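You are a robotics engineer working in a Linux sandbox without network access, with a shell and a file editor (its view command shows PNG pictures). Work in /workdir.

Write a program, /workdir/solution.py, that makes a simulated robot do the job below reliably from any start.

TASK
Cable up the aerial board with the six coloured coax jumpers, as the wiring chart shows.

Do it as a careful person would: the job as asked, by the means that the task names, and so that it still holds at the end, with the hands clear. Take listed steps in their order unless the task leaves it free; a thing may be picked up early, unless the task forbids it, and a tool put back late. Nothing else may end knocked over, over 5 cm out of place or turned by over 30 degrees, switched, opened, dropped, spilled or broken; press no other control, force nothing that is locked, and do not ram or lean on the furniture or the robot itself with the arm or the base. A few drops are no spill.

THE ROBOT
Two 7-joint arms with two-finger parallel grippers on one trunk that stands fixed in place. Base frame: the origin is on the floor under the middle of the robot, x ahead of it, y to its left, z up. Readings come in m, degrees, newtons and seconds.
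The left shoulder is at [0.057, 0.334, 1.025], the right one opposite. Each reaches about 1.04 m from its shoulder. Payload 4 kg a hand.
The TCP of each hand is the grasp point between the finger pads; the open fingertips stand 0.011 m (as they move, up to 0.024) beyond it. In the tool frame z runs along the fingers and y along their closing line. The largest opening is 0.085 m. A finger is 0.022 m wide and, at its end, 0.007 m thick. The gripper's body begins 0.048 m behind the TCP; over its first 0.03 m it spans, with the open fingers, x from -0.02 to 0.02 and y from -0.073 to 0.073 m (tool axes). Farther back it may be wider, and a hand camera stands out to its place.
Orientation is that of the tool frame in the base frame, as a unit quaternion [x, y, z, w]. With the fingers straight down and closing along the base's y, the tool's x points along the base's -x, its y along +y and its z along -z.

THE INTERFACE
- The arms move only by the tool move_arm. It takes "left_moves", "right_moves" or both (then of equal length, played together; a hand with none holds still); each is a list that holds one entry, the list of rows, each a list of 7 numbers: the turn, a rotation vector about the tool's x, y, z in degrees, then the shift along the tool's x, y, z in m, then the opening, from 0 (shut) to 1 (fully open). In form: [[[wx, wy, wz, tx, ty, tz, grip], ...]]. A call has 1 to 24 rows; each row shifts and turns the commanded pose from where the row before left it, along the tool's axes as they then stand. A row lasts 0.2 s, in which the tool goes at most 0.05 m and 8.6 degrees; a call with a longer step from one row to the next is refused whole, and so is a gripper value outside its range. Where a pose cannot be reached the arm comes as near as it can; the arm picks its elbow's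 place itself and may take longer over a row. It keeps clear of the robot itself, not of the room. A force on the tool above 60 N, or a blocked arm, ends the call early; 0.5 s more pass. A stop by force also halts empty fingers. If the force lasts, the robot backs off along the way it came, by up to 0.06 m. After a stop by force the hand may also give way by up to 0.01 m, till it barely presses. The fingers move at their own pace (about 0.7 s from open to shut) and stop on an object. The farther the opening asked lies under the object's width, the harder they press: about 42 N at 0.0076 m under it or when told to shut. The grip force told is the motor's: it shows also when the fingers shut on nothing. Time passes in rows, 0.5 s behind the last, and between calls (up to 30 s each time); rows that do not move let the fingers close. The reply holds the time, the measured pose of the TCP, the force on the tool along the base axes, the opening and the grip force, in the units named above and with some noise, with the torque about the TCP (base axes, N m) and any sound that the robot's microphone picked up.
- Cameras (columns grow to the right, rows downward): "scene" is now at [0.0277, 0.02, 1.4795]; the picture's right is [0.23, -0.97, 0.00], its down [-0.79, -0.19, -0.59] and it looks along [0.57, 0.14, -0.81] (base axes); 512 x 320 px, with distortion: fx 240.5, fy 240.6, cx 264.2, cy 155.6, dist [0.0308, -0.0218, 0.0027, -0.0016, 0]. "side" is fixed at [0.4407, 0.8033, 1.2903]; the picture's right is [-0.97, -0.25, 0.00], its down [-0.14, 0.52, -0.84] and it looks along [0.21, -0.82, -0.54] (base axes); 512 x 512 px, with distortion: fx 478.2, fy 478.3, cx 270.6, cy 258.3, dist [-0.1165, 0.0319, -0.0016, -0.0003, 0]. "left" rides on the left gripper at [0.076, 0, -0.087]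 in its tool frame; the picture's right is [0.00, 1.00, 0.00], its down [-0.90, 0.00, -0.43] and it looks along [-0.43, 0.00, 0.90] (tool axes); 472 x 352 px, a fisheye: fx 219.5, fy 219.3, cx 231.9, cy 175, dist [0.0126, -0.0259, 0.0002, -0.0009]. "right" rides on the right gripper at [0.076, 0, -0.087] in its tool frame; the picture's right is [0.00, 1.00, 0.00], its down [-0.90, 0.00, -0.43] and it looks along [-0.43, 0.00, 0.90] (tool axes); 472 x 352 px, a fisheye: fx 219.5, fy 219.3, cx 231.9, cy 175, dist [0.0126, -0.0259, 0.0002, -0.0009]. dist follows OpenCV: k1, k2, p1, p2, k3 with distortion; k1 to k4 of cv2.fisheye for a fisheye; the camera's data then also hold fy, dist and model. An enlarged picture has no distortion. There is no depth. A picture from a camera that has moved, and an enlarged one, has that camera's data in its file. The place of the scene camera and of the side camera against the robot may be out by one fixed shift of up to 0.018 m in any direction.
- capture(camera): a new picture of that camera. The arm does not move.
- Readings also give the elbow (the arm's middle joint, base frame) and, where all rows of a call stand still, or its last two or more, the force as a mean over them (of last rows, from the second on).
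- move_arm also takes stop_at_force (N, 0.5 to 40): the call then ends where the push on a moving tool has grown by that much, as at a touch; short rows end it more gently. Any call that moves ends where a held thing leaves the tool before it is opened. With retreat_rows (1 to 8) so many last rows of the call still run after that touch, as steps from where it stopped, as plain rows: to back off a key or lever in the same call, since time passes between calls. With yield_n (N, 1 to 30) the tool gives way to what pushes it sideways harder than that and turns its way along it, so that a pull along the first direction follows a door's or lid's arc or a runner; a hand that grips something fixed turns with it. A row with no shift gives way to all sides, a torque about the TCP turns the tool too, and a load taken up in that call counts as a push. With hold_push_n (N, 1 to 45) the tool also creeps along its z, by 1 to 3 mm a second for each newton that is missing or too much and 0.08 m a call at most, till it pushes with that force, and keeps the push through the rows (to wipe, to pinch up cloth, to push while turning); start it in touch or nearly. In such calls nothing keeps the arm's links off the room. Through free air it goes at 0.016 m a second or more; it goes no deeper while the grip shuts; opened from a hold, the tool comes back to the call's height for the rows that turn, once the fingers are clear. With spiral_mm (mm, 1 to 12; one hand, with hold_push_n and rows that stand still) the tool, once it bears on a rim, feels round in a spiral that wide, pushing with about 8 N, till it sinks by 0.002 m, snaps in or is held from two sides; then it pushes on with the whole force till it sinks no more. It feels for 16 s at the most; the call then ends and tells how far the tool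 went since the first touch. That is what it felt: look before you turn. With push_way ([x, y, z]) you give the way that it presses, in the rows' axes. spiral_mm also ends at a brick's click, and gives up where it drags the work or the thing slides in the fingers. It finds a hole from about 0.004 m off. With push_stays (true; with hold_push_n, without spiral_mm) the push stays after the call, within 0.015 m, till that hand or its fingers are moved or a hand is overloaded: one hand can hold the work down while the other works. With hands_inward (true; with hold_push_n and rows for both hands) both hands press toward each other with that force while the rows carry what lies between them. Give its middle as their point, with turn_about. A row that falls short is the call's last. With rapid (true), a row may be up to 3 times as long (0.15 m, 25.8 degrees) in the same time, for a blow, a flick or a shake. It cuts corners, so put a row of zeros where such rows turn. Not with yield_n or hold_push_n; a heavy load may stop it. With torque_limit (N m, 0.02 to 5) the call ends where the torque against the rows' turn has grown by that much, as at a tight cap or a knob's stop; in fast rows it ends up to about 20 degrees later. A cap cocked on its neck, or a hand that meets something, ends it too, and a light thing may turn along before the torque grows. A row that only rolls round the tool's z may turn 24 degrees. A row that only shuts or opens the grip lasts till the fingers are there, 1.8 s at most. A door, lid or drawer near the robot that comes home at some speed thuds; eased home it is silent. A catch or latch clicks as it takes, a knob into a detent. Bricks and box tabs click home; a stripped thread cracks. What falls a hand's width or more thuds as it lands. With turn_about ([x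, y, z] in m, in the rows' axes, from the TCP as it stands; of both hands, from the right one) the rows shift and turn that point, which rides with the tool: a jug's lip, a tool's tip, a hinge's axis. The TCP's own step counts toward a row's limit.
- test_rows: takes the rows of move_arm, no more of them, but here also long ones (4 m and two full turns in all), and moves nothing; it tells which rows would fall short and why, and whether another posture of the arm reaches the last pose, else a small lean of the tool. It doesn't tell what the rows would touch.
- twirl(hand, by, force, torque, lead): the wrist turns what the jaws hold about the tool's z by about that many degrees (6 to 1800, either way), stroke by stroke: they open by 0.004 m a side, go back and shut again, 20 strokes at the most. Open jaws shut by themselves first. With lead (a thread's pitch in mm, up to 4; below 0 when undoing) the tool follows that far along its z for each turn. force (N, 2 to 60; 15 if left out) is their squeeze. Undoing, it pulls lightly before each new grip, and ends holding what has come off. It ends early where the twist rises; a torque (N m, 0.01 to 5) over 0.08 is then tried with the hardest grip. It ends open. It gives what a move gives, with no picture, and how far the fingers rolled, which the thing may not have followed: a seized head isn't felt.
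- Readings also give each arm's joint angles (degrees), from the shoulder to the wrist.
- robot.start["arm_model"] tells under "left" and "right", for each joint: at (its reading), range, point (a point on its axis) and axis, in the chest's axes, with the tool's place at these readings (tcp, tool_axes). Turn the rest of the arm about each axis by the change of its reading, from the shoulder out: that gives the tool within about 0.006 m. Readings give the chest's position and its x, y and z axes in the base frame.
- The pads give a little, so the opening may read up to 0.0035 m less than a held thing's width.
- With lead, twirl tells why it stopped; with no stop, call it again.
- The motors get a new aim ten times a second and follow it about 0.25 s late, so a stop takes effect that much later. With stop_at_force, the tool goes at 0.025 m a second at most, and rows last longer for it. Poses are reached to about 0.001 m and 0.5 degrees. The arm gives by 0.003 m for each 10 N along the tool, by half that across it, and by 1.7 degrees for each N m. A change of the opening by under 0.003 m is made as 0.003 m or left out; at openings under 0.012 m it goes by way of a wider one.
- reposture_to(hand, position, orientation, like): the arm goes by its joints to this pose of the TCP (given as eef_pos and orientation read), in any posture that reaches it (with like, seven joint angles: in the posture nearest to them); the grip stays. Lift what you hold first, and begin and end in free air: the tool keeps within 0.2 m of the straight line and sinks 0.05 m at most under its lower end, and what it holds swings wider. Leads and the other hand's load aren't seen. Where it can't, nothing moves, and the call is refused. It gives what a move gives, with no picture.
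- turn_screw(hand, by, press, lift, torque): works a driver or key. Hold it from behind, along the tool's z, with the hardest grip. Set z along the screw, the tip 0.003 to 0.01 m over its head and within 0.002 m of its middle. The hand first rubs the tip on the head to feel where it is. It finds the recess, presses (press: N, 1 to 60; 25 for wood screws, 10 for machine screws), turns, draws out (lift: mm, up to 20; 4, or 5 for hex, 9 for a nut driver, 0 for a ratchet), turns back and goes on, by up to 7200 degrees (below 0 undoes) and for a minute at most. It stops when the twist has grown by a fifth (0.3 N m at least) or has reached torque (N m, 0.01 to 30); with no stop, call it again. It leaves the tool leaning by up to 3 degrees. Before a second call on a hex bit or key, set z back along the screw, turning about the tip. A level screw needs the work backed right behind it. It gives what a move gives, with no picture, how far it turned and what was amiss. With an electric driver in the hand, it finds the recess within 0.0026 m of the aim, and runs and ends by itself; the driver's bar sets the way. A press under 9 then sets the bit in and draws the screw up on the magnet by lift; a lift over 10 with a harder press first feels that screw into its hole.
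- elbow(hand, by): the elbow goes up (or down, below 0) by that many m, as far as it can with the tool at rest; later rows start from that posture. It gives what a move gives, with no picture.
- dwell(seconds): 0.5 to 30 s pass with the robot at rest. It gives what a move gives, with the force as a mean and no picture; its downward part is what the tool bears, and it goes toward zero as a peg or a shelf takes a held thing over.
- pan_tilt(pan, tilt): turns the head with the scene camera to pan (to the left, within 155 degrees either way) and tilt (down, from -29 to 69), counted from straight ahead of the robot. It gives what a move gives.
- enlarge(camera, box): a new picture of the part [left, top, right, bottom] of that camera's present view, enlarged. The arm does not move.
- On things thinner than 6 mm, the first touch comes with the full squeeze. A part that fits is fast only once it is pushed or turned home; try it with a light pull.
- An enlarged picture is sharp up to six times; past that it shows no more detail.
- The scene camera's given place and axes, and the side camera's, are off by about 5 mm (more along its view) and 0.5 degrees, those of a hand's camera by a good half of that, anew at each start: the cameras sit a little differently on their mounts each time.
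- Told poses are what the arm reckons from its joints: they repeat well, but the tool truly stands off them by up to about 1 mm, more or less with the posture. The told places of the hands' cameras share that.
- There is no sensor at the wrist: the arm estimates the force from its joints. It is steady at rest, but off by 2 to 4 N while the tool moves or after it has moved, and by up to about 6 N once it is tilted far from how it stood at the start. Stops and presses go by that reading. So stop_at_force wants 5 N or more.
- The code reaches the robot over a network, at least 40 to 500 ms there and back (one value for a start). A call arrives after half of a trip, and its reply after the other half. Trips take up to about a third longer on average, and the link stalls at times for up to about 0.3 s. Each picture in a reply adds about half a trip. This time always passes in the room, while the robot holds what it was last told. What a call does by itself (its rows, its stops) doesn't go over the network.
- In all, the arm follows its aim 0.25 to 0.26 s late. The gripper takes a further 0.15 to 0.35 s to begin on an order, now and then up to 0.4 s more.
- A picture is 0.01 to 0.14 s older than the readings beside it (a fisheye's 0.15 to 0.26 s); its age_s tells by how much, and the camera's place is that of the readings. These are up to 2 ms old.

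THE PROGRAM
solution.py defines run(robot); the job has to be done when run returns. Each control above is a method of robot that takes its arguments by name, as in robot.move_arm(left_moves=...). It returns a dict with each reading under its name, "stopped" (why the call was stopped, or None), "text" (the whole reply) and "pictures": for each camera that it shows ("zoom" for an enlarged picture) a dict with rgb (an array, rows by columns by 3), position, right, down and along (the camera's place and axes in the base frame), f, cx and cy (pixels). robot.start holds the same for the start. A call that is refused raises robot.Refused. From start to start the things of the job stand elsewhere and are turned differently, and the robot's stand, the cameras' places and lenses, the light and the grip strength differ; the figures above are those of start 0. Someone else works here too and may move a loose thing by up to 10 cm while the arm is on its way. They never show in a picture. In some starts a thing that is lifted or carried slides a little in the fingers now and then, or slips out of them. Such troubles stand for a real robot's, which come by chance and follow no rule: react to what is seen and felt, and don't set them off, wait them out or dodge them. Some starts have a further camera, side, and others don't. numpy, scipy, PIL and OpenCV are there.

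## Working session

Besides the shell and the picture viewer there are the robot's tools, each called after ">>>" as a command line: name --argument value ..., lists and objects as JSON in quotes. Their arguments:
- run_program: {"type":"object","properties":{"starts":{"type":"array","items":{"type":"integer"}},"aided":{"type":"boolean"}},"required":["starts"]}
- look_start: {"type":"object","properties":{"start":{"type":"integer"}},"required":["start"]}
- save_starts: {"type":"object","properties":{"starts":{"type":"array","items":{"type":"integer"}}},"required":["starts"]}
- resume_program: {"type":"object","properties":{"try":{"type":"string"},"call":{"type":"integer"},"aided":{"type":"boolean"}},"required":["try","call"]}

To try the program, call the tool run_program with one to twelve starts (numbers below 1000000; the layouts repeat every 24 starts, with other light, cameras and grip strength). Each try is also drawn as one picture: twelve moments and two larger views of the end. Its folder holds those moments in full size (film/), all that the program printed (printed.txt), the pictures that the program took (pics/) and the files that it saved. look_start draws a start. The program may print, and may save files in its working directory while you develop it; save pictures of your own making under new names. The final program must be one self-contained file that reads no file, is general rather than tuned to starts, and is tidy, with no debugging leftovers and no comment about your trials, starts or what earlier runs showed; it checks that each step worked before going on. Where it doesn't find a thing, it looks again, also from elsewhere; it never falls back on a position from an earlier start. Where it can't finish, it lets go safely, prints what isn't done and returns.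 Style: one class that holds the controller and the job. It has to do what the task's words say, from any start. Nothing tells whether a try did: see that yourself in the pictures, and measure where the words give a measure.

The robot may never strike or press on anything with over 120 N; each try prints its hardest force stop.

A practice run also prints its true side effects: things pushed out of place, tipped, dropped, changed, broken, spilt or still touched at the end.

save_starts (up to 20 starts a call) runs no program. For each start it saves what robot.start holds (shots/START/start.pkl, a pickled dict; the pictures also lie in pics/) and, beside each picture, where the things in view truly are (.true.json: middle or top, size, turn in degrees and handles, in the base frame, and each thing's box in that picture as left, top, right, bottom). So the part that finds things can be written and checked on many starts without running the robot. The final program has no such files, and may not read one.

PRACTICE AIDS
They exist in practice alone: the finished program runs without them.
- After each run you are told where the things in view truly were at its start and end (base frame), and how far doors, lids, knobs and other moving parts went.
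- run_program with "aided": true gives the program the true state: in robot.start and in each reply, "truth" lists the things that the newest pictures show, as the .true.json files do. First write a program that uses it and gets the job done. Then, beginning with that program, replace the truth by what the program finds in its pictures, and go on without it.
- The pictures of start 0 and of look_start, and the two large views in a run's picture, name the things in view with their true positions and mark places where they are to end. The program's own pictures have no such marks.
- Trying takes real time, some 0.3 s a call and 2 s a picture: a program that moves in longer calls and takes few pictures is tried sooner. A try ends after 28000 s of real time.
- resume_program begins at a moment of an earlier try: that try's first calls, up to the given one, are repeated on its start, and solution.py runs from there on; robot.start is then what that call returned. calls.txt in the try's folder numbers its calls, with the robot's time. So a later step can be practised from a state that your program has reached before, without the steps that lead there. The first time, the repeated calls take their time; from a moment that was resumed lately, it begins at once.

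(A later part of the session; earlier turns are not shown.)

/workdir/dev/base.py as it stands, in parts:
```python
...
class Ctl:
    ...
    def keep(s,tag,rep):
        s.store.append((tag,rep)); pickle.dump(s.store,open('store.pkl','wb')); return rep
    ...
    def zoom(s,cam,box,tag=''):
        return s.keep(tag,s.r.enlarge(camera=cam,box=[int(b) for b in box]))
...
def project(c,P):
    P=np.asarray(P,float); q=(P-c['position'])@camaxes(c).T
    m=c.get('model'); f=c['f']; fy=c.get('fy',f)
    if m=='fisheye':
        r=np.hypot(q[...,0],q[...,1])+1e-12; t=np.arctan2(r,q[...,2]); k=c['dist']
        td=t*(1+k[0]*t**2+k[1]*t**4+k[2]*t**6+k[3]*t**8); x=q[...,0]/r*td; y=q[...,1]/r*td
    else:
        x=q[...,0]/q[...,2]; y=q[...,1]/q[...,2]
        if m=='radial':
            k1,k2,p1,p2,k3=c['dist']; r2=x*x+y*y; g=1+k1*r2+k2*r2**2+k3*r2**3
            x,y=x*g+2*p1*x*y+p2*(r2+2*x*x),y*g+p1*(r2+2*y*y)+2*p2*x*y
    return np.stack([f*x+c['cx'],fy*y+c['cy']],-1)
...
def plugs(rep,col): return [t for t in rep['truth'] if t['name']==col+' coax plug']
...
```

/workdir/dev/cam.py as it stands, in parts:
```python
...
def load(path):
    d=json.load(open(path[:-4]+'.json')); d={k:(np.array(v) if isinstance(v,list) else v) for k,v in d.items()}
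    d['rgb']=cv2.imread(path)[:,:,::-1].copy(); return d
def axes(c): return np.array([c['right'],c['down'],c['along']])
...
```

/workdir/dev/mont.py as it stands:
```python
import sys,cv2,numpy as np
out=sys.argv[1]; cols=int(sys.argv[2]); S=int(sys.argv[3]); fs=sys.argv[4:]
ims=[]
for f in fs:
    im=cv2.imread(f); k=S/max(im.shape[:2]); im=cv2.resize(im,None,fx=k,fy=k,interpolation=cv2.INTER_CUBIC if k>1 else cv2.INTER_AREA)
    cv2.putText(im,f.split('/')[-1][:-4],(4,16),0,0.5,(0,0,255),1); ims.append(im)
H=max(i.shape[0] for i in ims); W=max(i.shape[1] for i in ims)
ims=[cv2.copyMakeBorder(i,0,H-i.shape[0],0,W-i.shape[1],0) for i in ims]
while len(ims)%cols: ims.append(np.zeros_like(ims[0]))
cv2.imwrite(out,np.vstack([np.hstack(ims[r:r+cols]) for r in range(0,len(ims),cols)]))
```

View /workdir/v/m.png

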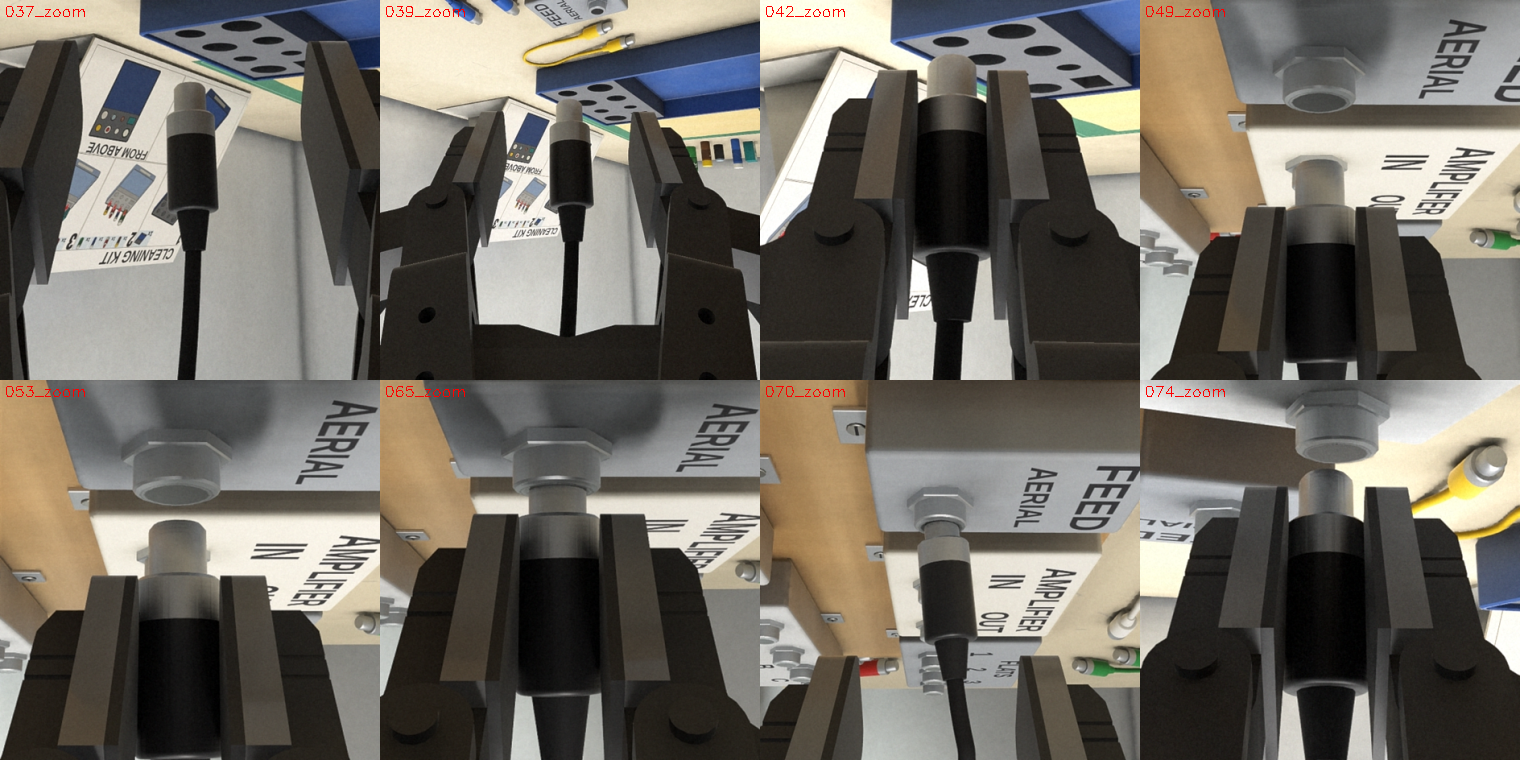

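```bash
cd /workdir && python dev/mont.py v/m.png 3 512 runs/012_start11/pics/0{07,08,09,10,11,12}_zoom.png runs/012_start1/pics/0{08,11}_zoom.png runs/012_start1/pics/006_scene.png
```

```text
(no output)
```

View /workdir/v/m.png

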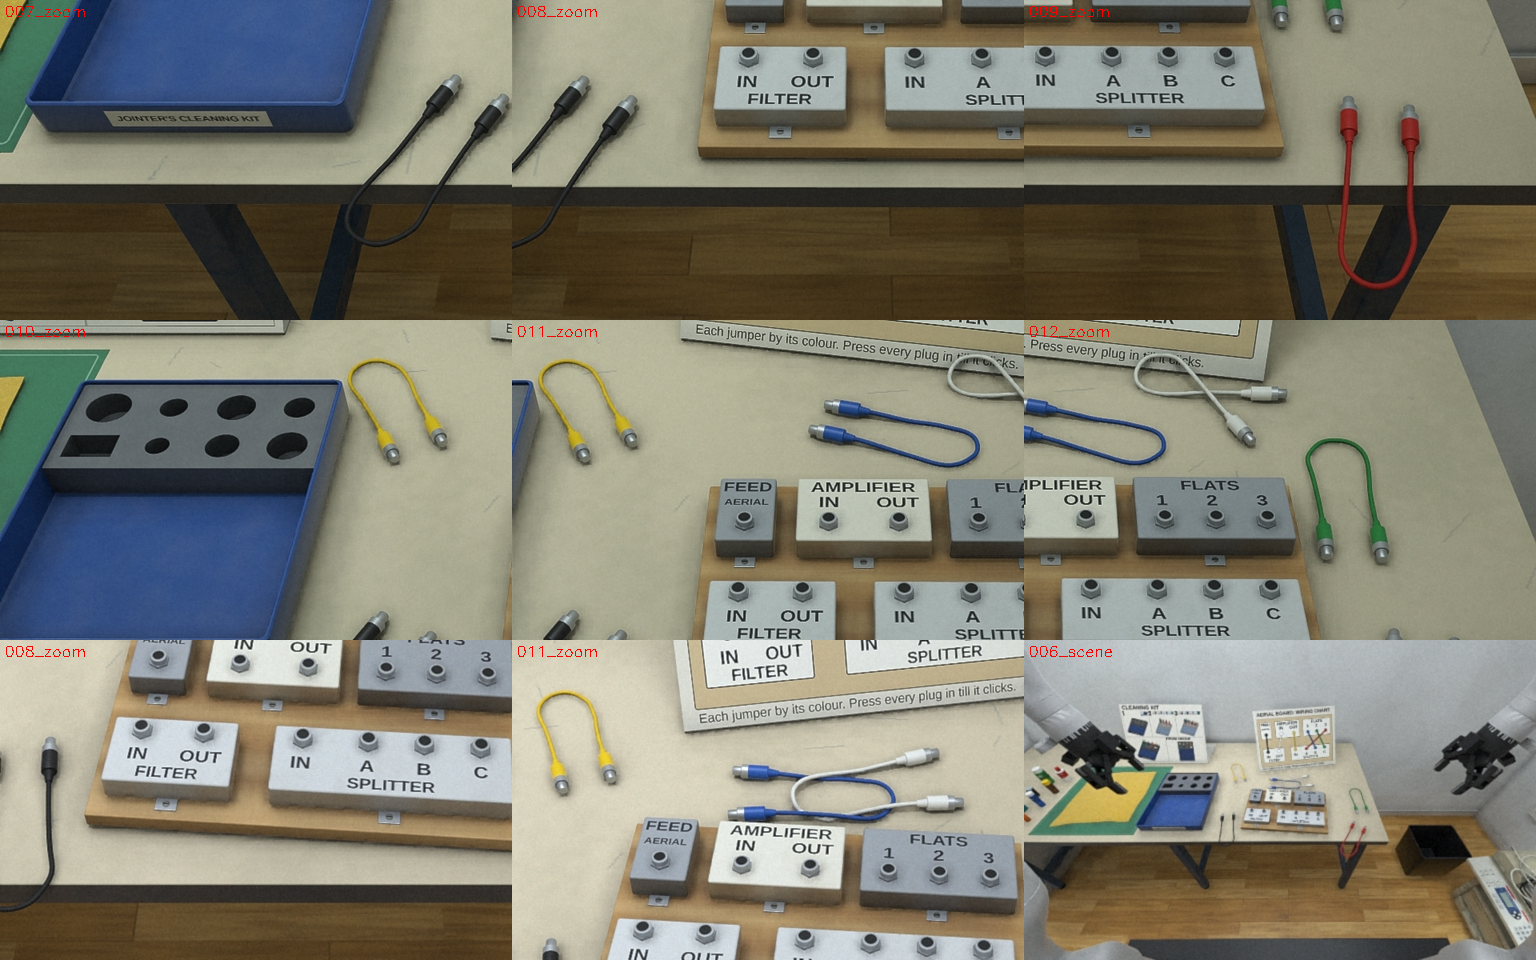

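```bash
cd /workdir && mkdir -p src && cat > src/a_head.py <<'EOF'
"""Cables up the aerial board with the six coloured coax jumpers.

A jumper is picked off the table by one plug and passed from hand to hand in the air, until each
hand holds one plug upright in a firm grip. Then the plugs are pressed into their sockets.
"""
import itertools
from types import SimpleNamespace as Record

import cv2
import numpy as np
from scipy.optimize import least_squares
from scipy.spatial.transform import Rotation

MM = 0.001
UP = np.array([0.0, 0.0, 1.0])
SIDE = {"left": 1, "right": -1}
OTHER = {"left": "right", "right": "left"}

TABLE_Z = 0.740
SOCKET_HEIGHT = 0.0507
# Socket mouths in the board's frame (mm; x to the back, y to the left).
SOCKETS = {
    "FEED AERIAL": (79, 134), "AMPLIFIER IN": (79, 62), "AMPLIFIER OUT": (79, 2),
    "FLATS 1": (79, -66), "FLATS 2": (79, -110), "FLATS 3": (79, -154),
    "FILTER IN": (0, 134), "FILTER OUT": (0, 82), "SPLITTER IN": (0, 0),
    "SPLITTER A": (0, -54), "SPLITTER B": (0, -100), "SPLITTER C": (0, -146),
}
# The wiring chart: back socket, front socket, and the hand that plugs the back one. The order runs
# from the middle outward, so that this hand always has a free side to lean over.
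WIRING = {
    "blue": ("FLATS 1", "SPLITTER B", "left"),
    "yellow": ("AMPLIFIER OUT", "SPLITTER IN", "left"),
    "white": ("AMPLIFIER IN", "FILTER OUT", "left"),
    "black": ("FEED AERIAL", "FILTER IN", "left"),
    "green": ("FLATS 2", "SPLITTER C", "right"),
    "red": ("FLATS 3", "SPLITTER A", "right"),
}

# A plug along its axis, from its middle toward the tip (mm).
PIN_END, COLLAR_END, BODY_END, BODY_START, SLEEVE_START = 22.0, 13.0, 6.5, -12.5, -22.5
PIN_R, BODY_R, SLEEVE_R, SLEEVE_END_R, CABLE_R = 4.7, 7.0, 4.4, 3.1, 2.25
EOF
cat > src/b_geom.py <<'EOF'


# ---------------------------------------------------------------- geometry

def unit(v):
    v = np.asarray(v, float)
    return v / (np.linalg.norm(v, axis=-1, keepdims=True) + 1e-12)


def level(heading):
    """The level unit vector at a heading (degrees from x toward y)."""
    h = np.radians(heading)
    return np.stack([np.cos(h), np.sin(h), 0 * h], -1)


def heading_of(v):
    return float(np.degrees(np.arctan2(v[1], v[0])))


def turn(axis, degrees):
    return Rotation.from_rotvec(unit(axis) * np.radians(degrees)).as_matrix()


def angle(a, b):
    return float(np.degrees(np.arccos(np.clip(unit(a) @ unit(b), -1, 1))))


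def across(v):
    """Two unit vectors square to v and to each other."""
    a = unit(np.cross(v, UP if abs(unit(v)[2]) < 0.9 else [1.0, 0, 0]))
    return a, np.cross(unit(v), a)


def leaning(heading, lean):
    """Tool axes with the fingers leaning toward a heading, the camera behind and below them."""
    t = np.radians(lean)
    z = level(heading) * np.sin(t) - UP * np.cos(t)
    x = -level(heading) * np.cos(t) - UP * np.sin(t)
    return np.column_stack([x, np.cross(z, x), z])


def socket_places(board):
    """The twelve mouths for a board at (x, y, z, heading)."""
    flat = np.column_stack([list(SOCKETS.values()), np.zeros(len(SOCKETS))]) * MM
    return board[:3] + flat @ turn(UP, board[3]).T
EOF
cat > src/c_vision.py <<'EOF'


# ---------------------------------------------------------------- pictures

def remounted(view, error):
    """The view with its camera shifted and turned by a mount error, given in the camera's axes."""
    return Record(**{**vars(view), "position": view.position + error[:3] @ view.axes,
                     "axes": Rotation.from_rotvec(error[3:]).as_matrix().T @ view.axes})


def project(view, points):
    q = (points - view.position) @ view.axes.T
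    return view.f * q[..., :2] / np.maximum(q[..., 2:], 1e-3) + view.centre


def in_picture(view, pixels, margin=0):
    return ((pixels >= margin) & (pixels <= np.array(view.rgb.shape[1::-1]) - 1 - margin)).all(-1)


def pixel_size(view, point):
    return float((point - view.position) @ view.axes[2]) / view.f


def sample(image, pixels):
    return cv2.remap(image, pixels.astype(np.float32), None, cv2.INTER_LINEAR, borderMode=cv2.BORDER_REPLICATE)


def smooth(image, sigma):
    return cv2.GaussianBlur(image, (0, 0), max(sigma, 0.3))


def plane_grid(middle, first, second, half, step):
    """Points of a plane, in rows along `first` and columns along `second`."""
    a, b = (np.arange(-round(h / step), round(h / step) + 1) * step for h in np.broadcast_to(half, 2))
    return middle + a[:, None, None] * first + b[None, :, None] * second


def shifted(image, rows, columns):
    """The image read at an offset, zero beyond its edge."""
    shift = np.float32([[1, 0, -round(columns)], [0, 1, -round(rows)]])
    return cv2.warpAffine(image, shift, image.shape[1::-1], flags=cv2.INTER_NEAREST)


# ---------------------------------------------------------------- sockets

def mouth_response(view, middle, half, step):
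    """How much each point of a level grid looks like the dark mouth of a socket."""
    grid = plane_grid(middle, level(0), level(90), half, step)
    pixels = project(view, grid)
    width = max(0.6 * MM, 1.2 * step)
    n = int((4.8 * MM + 3 * width) / step)
    r = np.hypot(*np.mgrid[-n:n + 1, -n:n + 1]) * step - 4.8 * MM
    ring = r * np.exp(-0.5 * (r / width) ** 2)
    ring /= np.where(ring > 0, ring[ring > 0].sum(), -ring[ring < 0].sum())
    gray = smooth(view.rgb.mean(2, dtype=np.float32), 0.4 * step / pixel_size(view, middle))
    response = cv2.filter2D(np.log(sample(gray, pixels) + 20), -1, ring)
    return grid, response * in_picture(view, pixels, 6 * MM / pixel_size(view, middle)).astype(np.float32)


def match_board(views, guess, half, headings):
    """The board pose near a guess whose socket pattern fits the views best, and how well."""
    step = 1 * MM
    maps = [mouth_response(v, guess[:3], np.add(half, 0.18), step) for v in views]
    response = np.clip(np.max([m for _, m in maps], 0), 0, 0.6)
    response = smooth(cv2.dilate(response, np.ones((5, 5))), 1.5)
    grid = maps[0][0]
    near = (np.abs(grid - guess[:3])[..., :2] <= half).all(-1)
    best = (0.0, guess)
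    for heading in guess[3] + np.asarray(headings):
        offsets = socket_places(np.array([0, 0, 0, heading]))[:, :2] / step
        fit = sum(shifted(response, *o) for o in offsets) * near
        at = np.unravel_index(fit.argmax(), fit.shape)
        if fit[at] > best[0]:
            best = (float(fit[at]), np.append(grid[at], heading))
    return best[1], best[0]


def spot_mouths(view, places, reach):
    """(index, pixel) of each socket mouth that shows within reach of its expected place."""
    step, found = 0.2 * MM, []
    for index, place in enumerate(places):
        if not in_picture(view, project(view, place)):
            continue
        grid, response = mouth_response(view, place, reach + 7 * MM, step)
        grid, response = grid[35:-35, 35:-35], response[35:-35, 35:-35]
        at = np.unravel_index(response.argmax(), response.shape)
        if response[at] > 0.2 and 0 < min(at) and max(at) < len(response) - 1:
            found.append((index, project(view, grid[at])))
    return found


# ---------------------------------------------------------------- plugs

def plug_outline(middle, axis, eye, held=False):
    """Edges of plugs (n, 3) as seen from eye: points (n, k, 3) and their normals across the sight line.

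    Between the fingers (held) the flanks of the thick part are left out.
    """
    sight = unit(middle - eye)
    side = unit(np.cross(axis, sight))
    front = np.cross(axis, side)
    away = (axis * sight).sum(-1, keepdims=True)
    open_ = np.maximum(np.sqrt(1 - np.minimum(away ** 2, 1)), 0.3)
    onward = np.cross(sight, side)
    axis, side, front, onward = (v[:, None] for v in (axis, side, front, onward))
    points, normals = [], []

    def flanks(s, radius):
        for sign in (1, -1):
            point = (s + 0 * away)[..., None] * axis + sign * (radius + 0 * s + 0 * away)[..., None] * side
            points.append(point)
            normals.append(sign * side + 0 * point)

    def arc(s, radius, degrees, end=0, rounding=0.0):
        """The near half of a ring or, at an end face (+1 tip, -1 tail), the half that is outline."""
        phi = np.radians(degrees)[None, :, None]
        half = np.where(end * away < 0, -1, 1)[..., None]
        normal = unit((end or 1) * np.cos(phi) * onward + np.abs(away)[..., None] * np.sin(phi) * side)
        ring = half * np.cos(phi) * front + np.sin(phi) * side
        points.append((s - end * rounding) * axis + (radius - rounding) * ring + rounding * normal)
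        normals.append(normal)

    def clear_of_body(start, stop, radius, count):
        hidden = np.sqrt(BODY_R ** 2 - radius ** 2) * np.abs(away) / open_ + 0.8
        first = np.minimum(hidden / abs(stop - start), 0.8)
        return start + (stop - start) * (first + (1 - first) * np.linspace(0, 1, count))

    flanks(clear_of_body(COLLAR_END, PIN_END - 1.2, PIN_R, 5), PIN_R)
    s = clear_of_body(BODY_START, SLEEVE_START + 0.8, SLEEVE_R, 5)
    flanks(s, np.interp(s, [SLEEVE_START, BODY_START], [SLEEVE_END_R, SLEEVE_R]))
    if not held:
        flanks(np.linspace(BODY_START + 1.5, COLLAR_END - 1.2, 12), BODY_R)
    arc(PIN_END, PIN_R, np.linspace(-55, 55, 7), 1, 1.0)
    arc(COLLAR_END, BODY_R, np.array([-66, -54, 54, 66]), 1, 0.5)
    arc(BODY_END, BODY_R, np.linspace(-60, 60, 9))
    arc(BODY_START, BODY_R, np.array([-68, -58, -48, 48, 58, 68]), -1, 1.0)
    return middle[:, None] + np.concatenate(points, 1) * MM, np.concatenate(normals, 1)


def plug_skin(middle, axis, eye):
    """Points (n, k, 3) on the near side of the coloured part of plugs, and of the metal part."""
    side = unit(np.cross(axis, middle - eye))
    front = np.cross(axis, side)

    def spots(rings):
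        s, r, phi = np.array([(s, r, p) for s, r, degrees in rings for p in np.radians(degrees)]).T[..., None]
        return middle[:, None] + MM * (s * axis[:, None] + r * (np.cos(phi) * front[:, None]
                                                                + np.sin(phi) * side[:, None]))
    body = [(s, BODY_R, (-40, -15, 15, 40)) for s in (-10, -5.5, -1, 3.5)]
    return spots(body), spots([(10, BODY_R, (-25, 0, 25)), (19, PIN_R, (-25, 0, 25))])


def colour_maps(rgb, colour):
    """Per pixel, from 0 to 1: how like the jumper's colour it is, and how like bare metal."""
    r, g, b = np.log(rgb.astype(np.float32) + 12).transpose(2, 0, 1)
    bright = np.maximum(np.maximum(r, g), b)
    grey = np.clip((0.5 - (bright - np.minimum(np.minimum(r, g), b))) / 0.25, 0, 1)
    like = {
        "red": (r - np.maximum(g, b) - 0.35) / 0.3,
        "green": np.minimum(g - r - 0.15, g - b - 0.05) / 0.2,
        "blue": np.minimum(b - r - 0.3, b - g - 0.1) / 0.2,
        "yellow": np.minimum(g - b - 0.4, np.minimum(0.6 - (r - g), r - g + 0.2)) / 0.25,
        "black": np.minimum(grey, (4.7 - bright) / 0.4),
        "white": np.minimum(grey, (bright - 4.3) / 0.4),
    }[colour]
    return np.clip(like, 0, 1), grey


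def edge_strength(outside, inside):
    step = np.linalg.norm(outside - inside, axis=-1)
    return step / (step + 0.2)


def plug_scorer(view, colour, near, blur, held=False):
    """A function that rates plug poses (n, 3), (n, 3) against a view, blurred by so many metres."""
    blur = max(blur, 0.6 * pixel_size(view, near))
    soft = smooth(view.rgb.astype(np.float32), 0.8 * blur / pixel_size(view, near))
    logs = np.log(soft + 25)
    coloured, metal = colour_maps(soft, colour)

    def score(middle, axis):
        points, normals = plug_outline(middle, axis, view.position, held)
        outside, inside = (sample(logs, project(view, points + d * normals)) for d in (blur, -blur))
        body, tip = (project(view, p) for p in plug_skin(middle, axis, view.position))
        return (edge_strength(outside, inside).mean(1) + 0.25 * sample(coloured, body).mean(1)
                + 0.1 * sample(metal, tip).mean(1) - 0.35)
    return score


def plug_candidates(view, colour, middle, first, second, half, axes, count):
    """The likeliest plug poses with their middles on a plane and their axes out of a list."""
    step = 1 * MM
    grid = plane_grid(middle, first, second, np.add(half, 30 * MM), step)
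    pixels = project(view, grid)
    seen = in_picture(view, pixels)
    soft = sample(smooth(view.rgb.astype(np.float32), 0.7 * step / pixel_size(view, middle)), pixels)
    logs = np.log(soft + 25)
    coloured, metal = colour_maps(soft, colour)
    slopes = [cv2.Sobel(logs, -1, dx, dy, scale=0.25) for dx, dy in ((0, 1), (1, 0))]
    edges = np.array([edge_strength(np.cos(t) * slopes[0] + np.sin(t) * slopes[1], 0) * seen
                      for t in np.arange(8) * np.pi / 8], np.float32)
    edges = [cv2.dilate(e, np.ones((2, 2))) for e in edges - 0.7 * np.roll(edges, 4, 0)]
    to_plane = np.linalg.inv(np.column_stack([first, second, unit(middle - view.position)]))[:2] / step
    rows, columns = (n - 60 for n in seen.shape)

    def read(image, points):
        return sum(image[i:i + rows, j:j + columns]
                   for i, j in np.clip(np.round((points - middle) @ to_plane.T) + 30, 0, 60).astype(int))

    middles = np.tile(middle, (len(axes), 1))
    scores = []
    for points, normals, body, tip in zip(*plug_outline(middles, axes, view.position),
                                          *plug_skin(middles, axes, view.position)):
        along = np.cross(normals, middle - view.position) @ to_plane.T
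        kind = np.round(np.arctan2(-along[:, 0], along[:, 1]) * 8 / np.pi).astype(int) % 8
        scores.append(sum(read(edges[k], points[kind == k]) for k in set(kind)) / len(points)
                      + 0.4 * read(coloured, body) / len(body) + 0.1 * read(metal, tip) / len(tip))
    scores, found = np.array(scores), []
    for _ in range(count):
        k, i, j = np.unravel_index(scores.argmax(), scores.shape)
        found.append(Record(middle=grid[i + 30, j + 30], axis=axes[k], score=float(scores[k, i, j])))
        scores[axes @ axes[k] > 0.5, max(i - 6, 0):i + 7, max(j - 6, 0):j + 7] = -1
    return found


def fit_plug(views, colour, plug, shifts, turns, held=False, blurs=(0.8, 0.4, 0.2)):
    """Refines a plug's pose against views by the cross-entropy method.

    shifts (m) and turns (rad) are the vectors along which the pose is uncertain, one spread long.
    """
    shifts, turns = np.reshape(shifts, (-1, 3)), np.reshape(turns, (-1, 3))
    size = len(shifts) + len(turns)
    noise = np.random.default_rng(0).standard_normal((4, 240, size))

    def pose(x):
        return plug.middle + x[:, :len(shifts)] @ shifts, unit(plug.axis + np.cross(x[:, len(shifts):] @ turns, plug.axis))

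    mean, spread = np.zeros(size), np.eye(size)
    for blur in blurs:
        scorers = [plug_scorer(v, colour, plug.middle, blur * MM, held) for v in views]
        for draws in noise:
            x = mean + draws @ np.linalg.cholesky(spread).T
            scores = sum(s(*pose(x)) for s in scorers) / len(views)
            best = x[np.argsort(0.002 * (x ** 2).sum(1) - scores)[:30]]
            spread = 0.75 * (best - mean).T @ (best - mean) / len(best) + 0.25 * spread + 1e-9 * np.eye(size)
            mean = best.mean(0)
    middle, axis = pose(mean[None])
    scores = [float(plug_scorer(v, colour, plug.middle, 0.5 * MM, held)(middle, axis)[0]) for v in views]
    return Record(middle=middle[0], axis=axis[0], score=float(np.mean(scores)), scores=scores)
EOF
cat > dev/lib.py <<'EOF'
import sys,json,pickle,glob,time
exec(''.join(open(f).read() for f in sorted(glob.glob('/workdir/src/[a-d]_*.py'))))
np.set_printoptions(precision=3,suppress=True,linewidth=200)
def toview(d):
    return Record(rgb=d['rgb'],position=np.array(d['position'],float),axes=np.array([d['right'],d['down'],d['along']],float),f=d['f'],centre=np.array([d['cx'],d['cy']]))
def loadv(path):
    d=json.load(open(path[:-4]+'.json')); d['rgb']=cv2.imread(path)[:,:,::-1].copy(); return toview(d)
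def draw(view,plugs,crop=None,size=256,held=False,text=None):
    k=1; im=view.rgb[:,:,::-1].copy(); o=np.zeros(2)
    if crop is not None:
        c=project(view,plugs[0].middle); h=crop/pixel_size(view,plugs[0].middle); k=size/(2*h); o=c-h
        im=cv2.warpAffine(im,np.array([[k,0,-k*o[0]],[0,k,-k*o[1]]]),(size,size),flags=cv2.INTER_CUBIC)
    for p in plugs:
        P,N=plug_outline(p.middle[None],p.axis[None],view.position,held)
        for u in (project(view,P[0])-o)*k: cv2.circle(im,(int(u[0]*16),int(u[1]*16)),12,(255,0,255),-1,cv2.LINE_AA,4)
    if text: cv2.putText(im,text,(3,14),0,0.45,(0,0,255),1)
    return im
def sheet(ims,cols,out='/workdir/v/m.png'):
    ims=list(ims)
    while len(ims)%cols: ims.append(np.zeros_like(ims[0]))
    cv2.imwrite(out,np.vstack([np.hstack(ims[r:r+cols]) for r in range(0,len(ims),cols)]))
EOF
cat > dev/t_scene.py <<'EOF'
exec(open('/workdir/dev/lib.py').read())
ims=[]
for s in range(12):
    V=[loadv(f) for f in sorted(glob.glob(f'runs/012_start{s}/pics/*zoom.png'))]
    t=time.time()
    b,fit=match_board(V,np.array([0.65,0.03,TABLE_Z+SOCKET_HEIGHT,0]),(0.15,0.2),np.arange(-20,21,1.0))
    P=socket_places(b); n=[spot_mouths(v,P,0.005) for v in V]
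    print(s,b,round(fit,2),len({i for x in n for i,_ in x}),'%.1fs'%(time.time()-t))
    out=[]
    for col in WIRING:
        t=time.time(); found=[]
        for v in V:
            d=unit(np.append((np.array([255.5,159.5])-v.centre)/v.f,1)@v.axes); mid=v.position+d*(0.747-v.position[2])/d[2]
            for c in plug_candidates(v,col,mid,level(0),level(90),(0.19,0.22),level(np.arange(0,360,10.)),4): c.view=v; found.append(c)
        found.sort(key=lambda c:-c.score); keep=[]
        for c in found[:8]:
            p=fit_plug([c.view],col,c,[level(0)*.002,level(90)*.002],[UP*0.1],blurs=(0.8,0.4)); p.view=c.view; p.c=c.score; keep.append(p)
        keep.sort(key=lambda c:-c.score); res=[]
        for p in keep:
            if all(np.linalg.norm(p.middle-q.middle)>0.012 for q in res): res.append(p)
        out.append(col+' '+' '.join('%.2f/%.2f'%(p.c,p.score) for p in res[:3]))
        for p in res[:2]: ims.append(draw(p.view,[p],0.035,128))
    print('   ',' | '.join(out),'%.1fs'%(time.time()-t))
sheet(ims,12)
EOF
python dev/t_scene.py
```

```text
0 [ 0.58   0.08   0.791 -1.   ] 7.07 12 0.6s
    blue 0.98/0.65 0.94/0.64 | yellow 0.92/0.56 0.91/0.55 | white 0.98/0.59 0.95/0.59 0.98/0.54 | black 1.00/0.69 0.99/0.66 0.93/0.48 | green 0.91/0.60 0.90/0.58 0.67/0.48 | red 0.99/0.63 0.97/0.62 0.67/0.48 1.3s
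1 [ 0.602  0.021  0.791 -4.   ] 6.87 12 0.6s
    blue 0.96/0.63 0.93/0.58 0.80/0.52 | yellow 0.90/0.51 0.90/0.49 | white 0.94/0.59 0.96/0.58 0.96/0.54 | black 1.00/0.70 0.98/0.70 0.92/0.49 | green 0.97/0.56 0.95/0.55 | red 0.99/0.60 0.97/0.59 0.59/0.45 1.3s
2 [ 0.596 -0.03   0.791 -2.   ] 6.6 12 0.6s
    blue 0.97/0.65 0.98/0.65 0.76/0.36 | yellow 0.94/0.56 0.90/0.55 | white 0.99/0.64 0.98/0.64 1.02/0.60 | black 1.01/0.73 1.00/0.70 0.94/0.55 | green 0.99/0.61 0.99/0.60 | red 0.97/0.68 0.96/0.66 0.82/0.42 1.3s
3 [ 0.606 -0.045  0.791  3.   ] 6.87 12 0.5s
    blue 0.95/0.64 0.95/0.63 0.75/0.32 | yellow 0.93/0.61 0.92/0.59 | white 0.97/0.55 0.95/0.54 0.95/0.53 | black 1.04/0.75 1.01/0.74 | green 0.94/0.63 0.91/0.62 0.64/0.50 | red 0.97/0.66 0.96/0.64 0.64/0.50 1.3s
4 [0.605 0.046 0.791 2.   ] 6.88 12 0.6s
    blue 0.94/0.69 0.94/0.69 | yellow 0.97/0.68 0.96/0.65 | white 0.98/0.67 1.01/0.67 0.97/0.59 | black 1.05/0.78 1.06/0.75 | green 0.93/0.66 0.94/0.65 | red 1.03/0.69 1.02/0.67 0.65/0.53 1.3s
5 [0.624 0.082 0.791 1.   ] 7.12 12 0.6s
    blue 0.96/0.68 0.97/0.67 | yellow 0.92/0.57 0.66/0.56 0.62/0.44 | white 0.98/0.56 0.99/0.54 | black 0.99/0.70 0.96/0.68 0.92/0.48 | green 0.91/0.64 0.96/0.63 | red 0.99/0.69 0.98/0.69 1.3s
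6 [0.602 0.014 0.791 3.   ] 7.02 12 0.7s
    blue 0.97/0.68 0.98/0.68 | yellow 0.81/0.58 0.90/0.56 | white 0.97/0.61 0.97/0.61 0.95/0.58 | black 0.98/0.75 1.00/0.73 0.94/0.49 | green 0.98/0.65 0.96/0.64 0.61/0.51 | red 1.03/0.70 0.99/0.67 1.3s
7 [0.601 0.057 0.791 8.   ] 7.13 12 0.5s
    blue 0.96/0.67 0.96/0.65 0.76/0.33 | yellow 0.93/0.63 0.92/0.59 0.61/0.47 | white 0.97/0.65 0.97/0.64 0.92/0.58 | black 0.98/0.68 0.96/0.67 0.90/0.52 | green 0.94/0.58 0.97/0.57 0.61/0.47 | red 1.04/0.68 1.02/0.65 0.61/0.47 1.3s
8 [ 0.611 -0.016  0.791  5.   ] 6.83 12 0.6s
    blue 0.94/0.62 0.92/0.59 0.69/0.35 | yellow 0.92/0.50 0.89/0.49 | white 0.94/0.58 0.94/0.54 0.95/0.48 | black 1.01/0.69 1.05/0.69 | green 0.88/0.54 0.88/0.52 0.66/0.44 | red 1.02/0.62 0.98/0.61 1.3s
9 [ 0.59  -0.018  0.791  3.   ] 7.07 12 0.6s
    blue 0.96/0.64 0.91/0.64 | yellow 0.96/0.59 0.93/0.57 | white 0.98/0.64 0.97/0.62 0.96/0.55 | black 1.04/0.75 1.04/0.73 | green 0.92/0.56 0.92/0.55 0.70/0.50 | red 0.99/0.65 0.96/0.65 1.3s
10 [ 0.608  0.089  0.791 -1.   ] 6.77 12 0.6s
    blue 0.94/0.67 0.94/0.66 | yellow 0.97/0.64 0.96/0.64 0.62/0.34 | white 1.01/0.60 0.96/0.58 1.01/0.54 | black 0.96/0.70 1.01/0.68 0.95/0.55 | green 0.93/0.61 0.92/0.59 0.63/0.46 | red 0.96/0.64 0.95/0.63 0.63/0.46 1.3s
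11 [ 0.639 -0.054  0.791  0.   ] 7.1 12 0.5s
    blue 0.92/0.63 0.90/0.63 0.79/0.39 | yellow 0.89/0.53 0.90/0.52 | white 0.98/0.66 0.97/0.55 0.95/0.52 | black 1.01/0.66 1.01/0.66 0.93/0.51 | green 0.92/0.57 0.91/0.56 0.71/0.34 | red 0.97/0.64 0.94/0.62 0.62/0.43 1.2s
```

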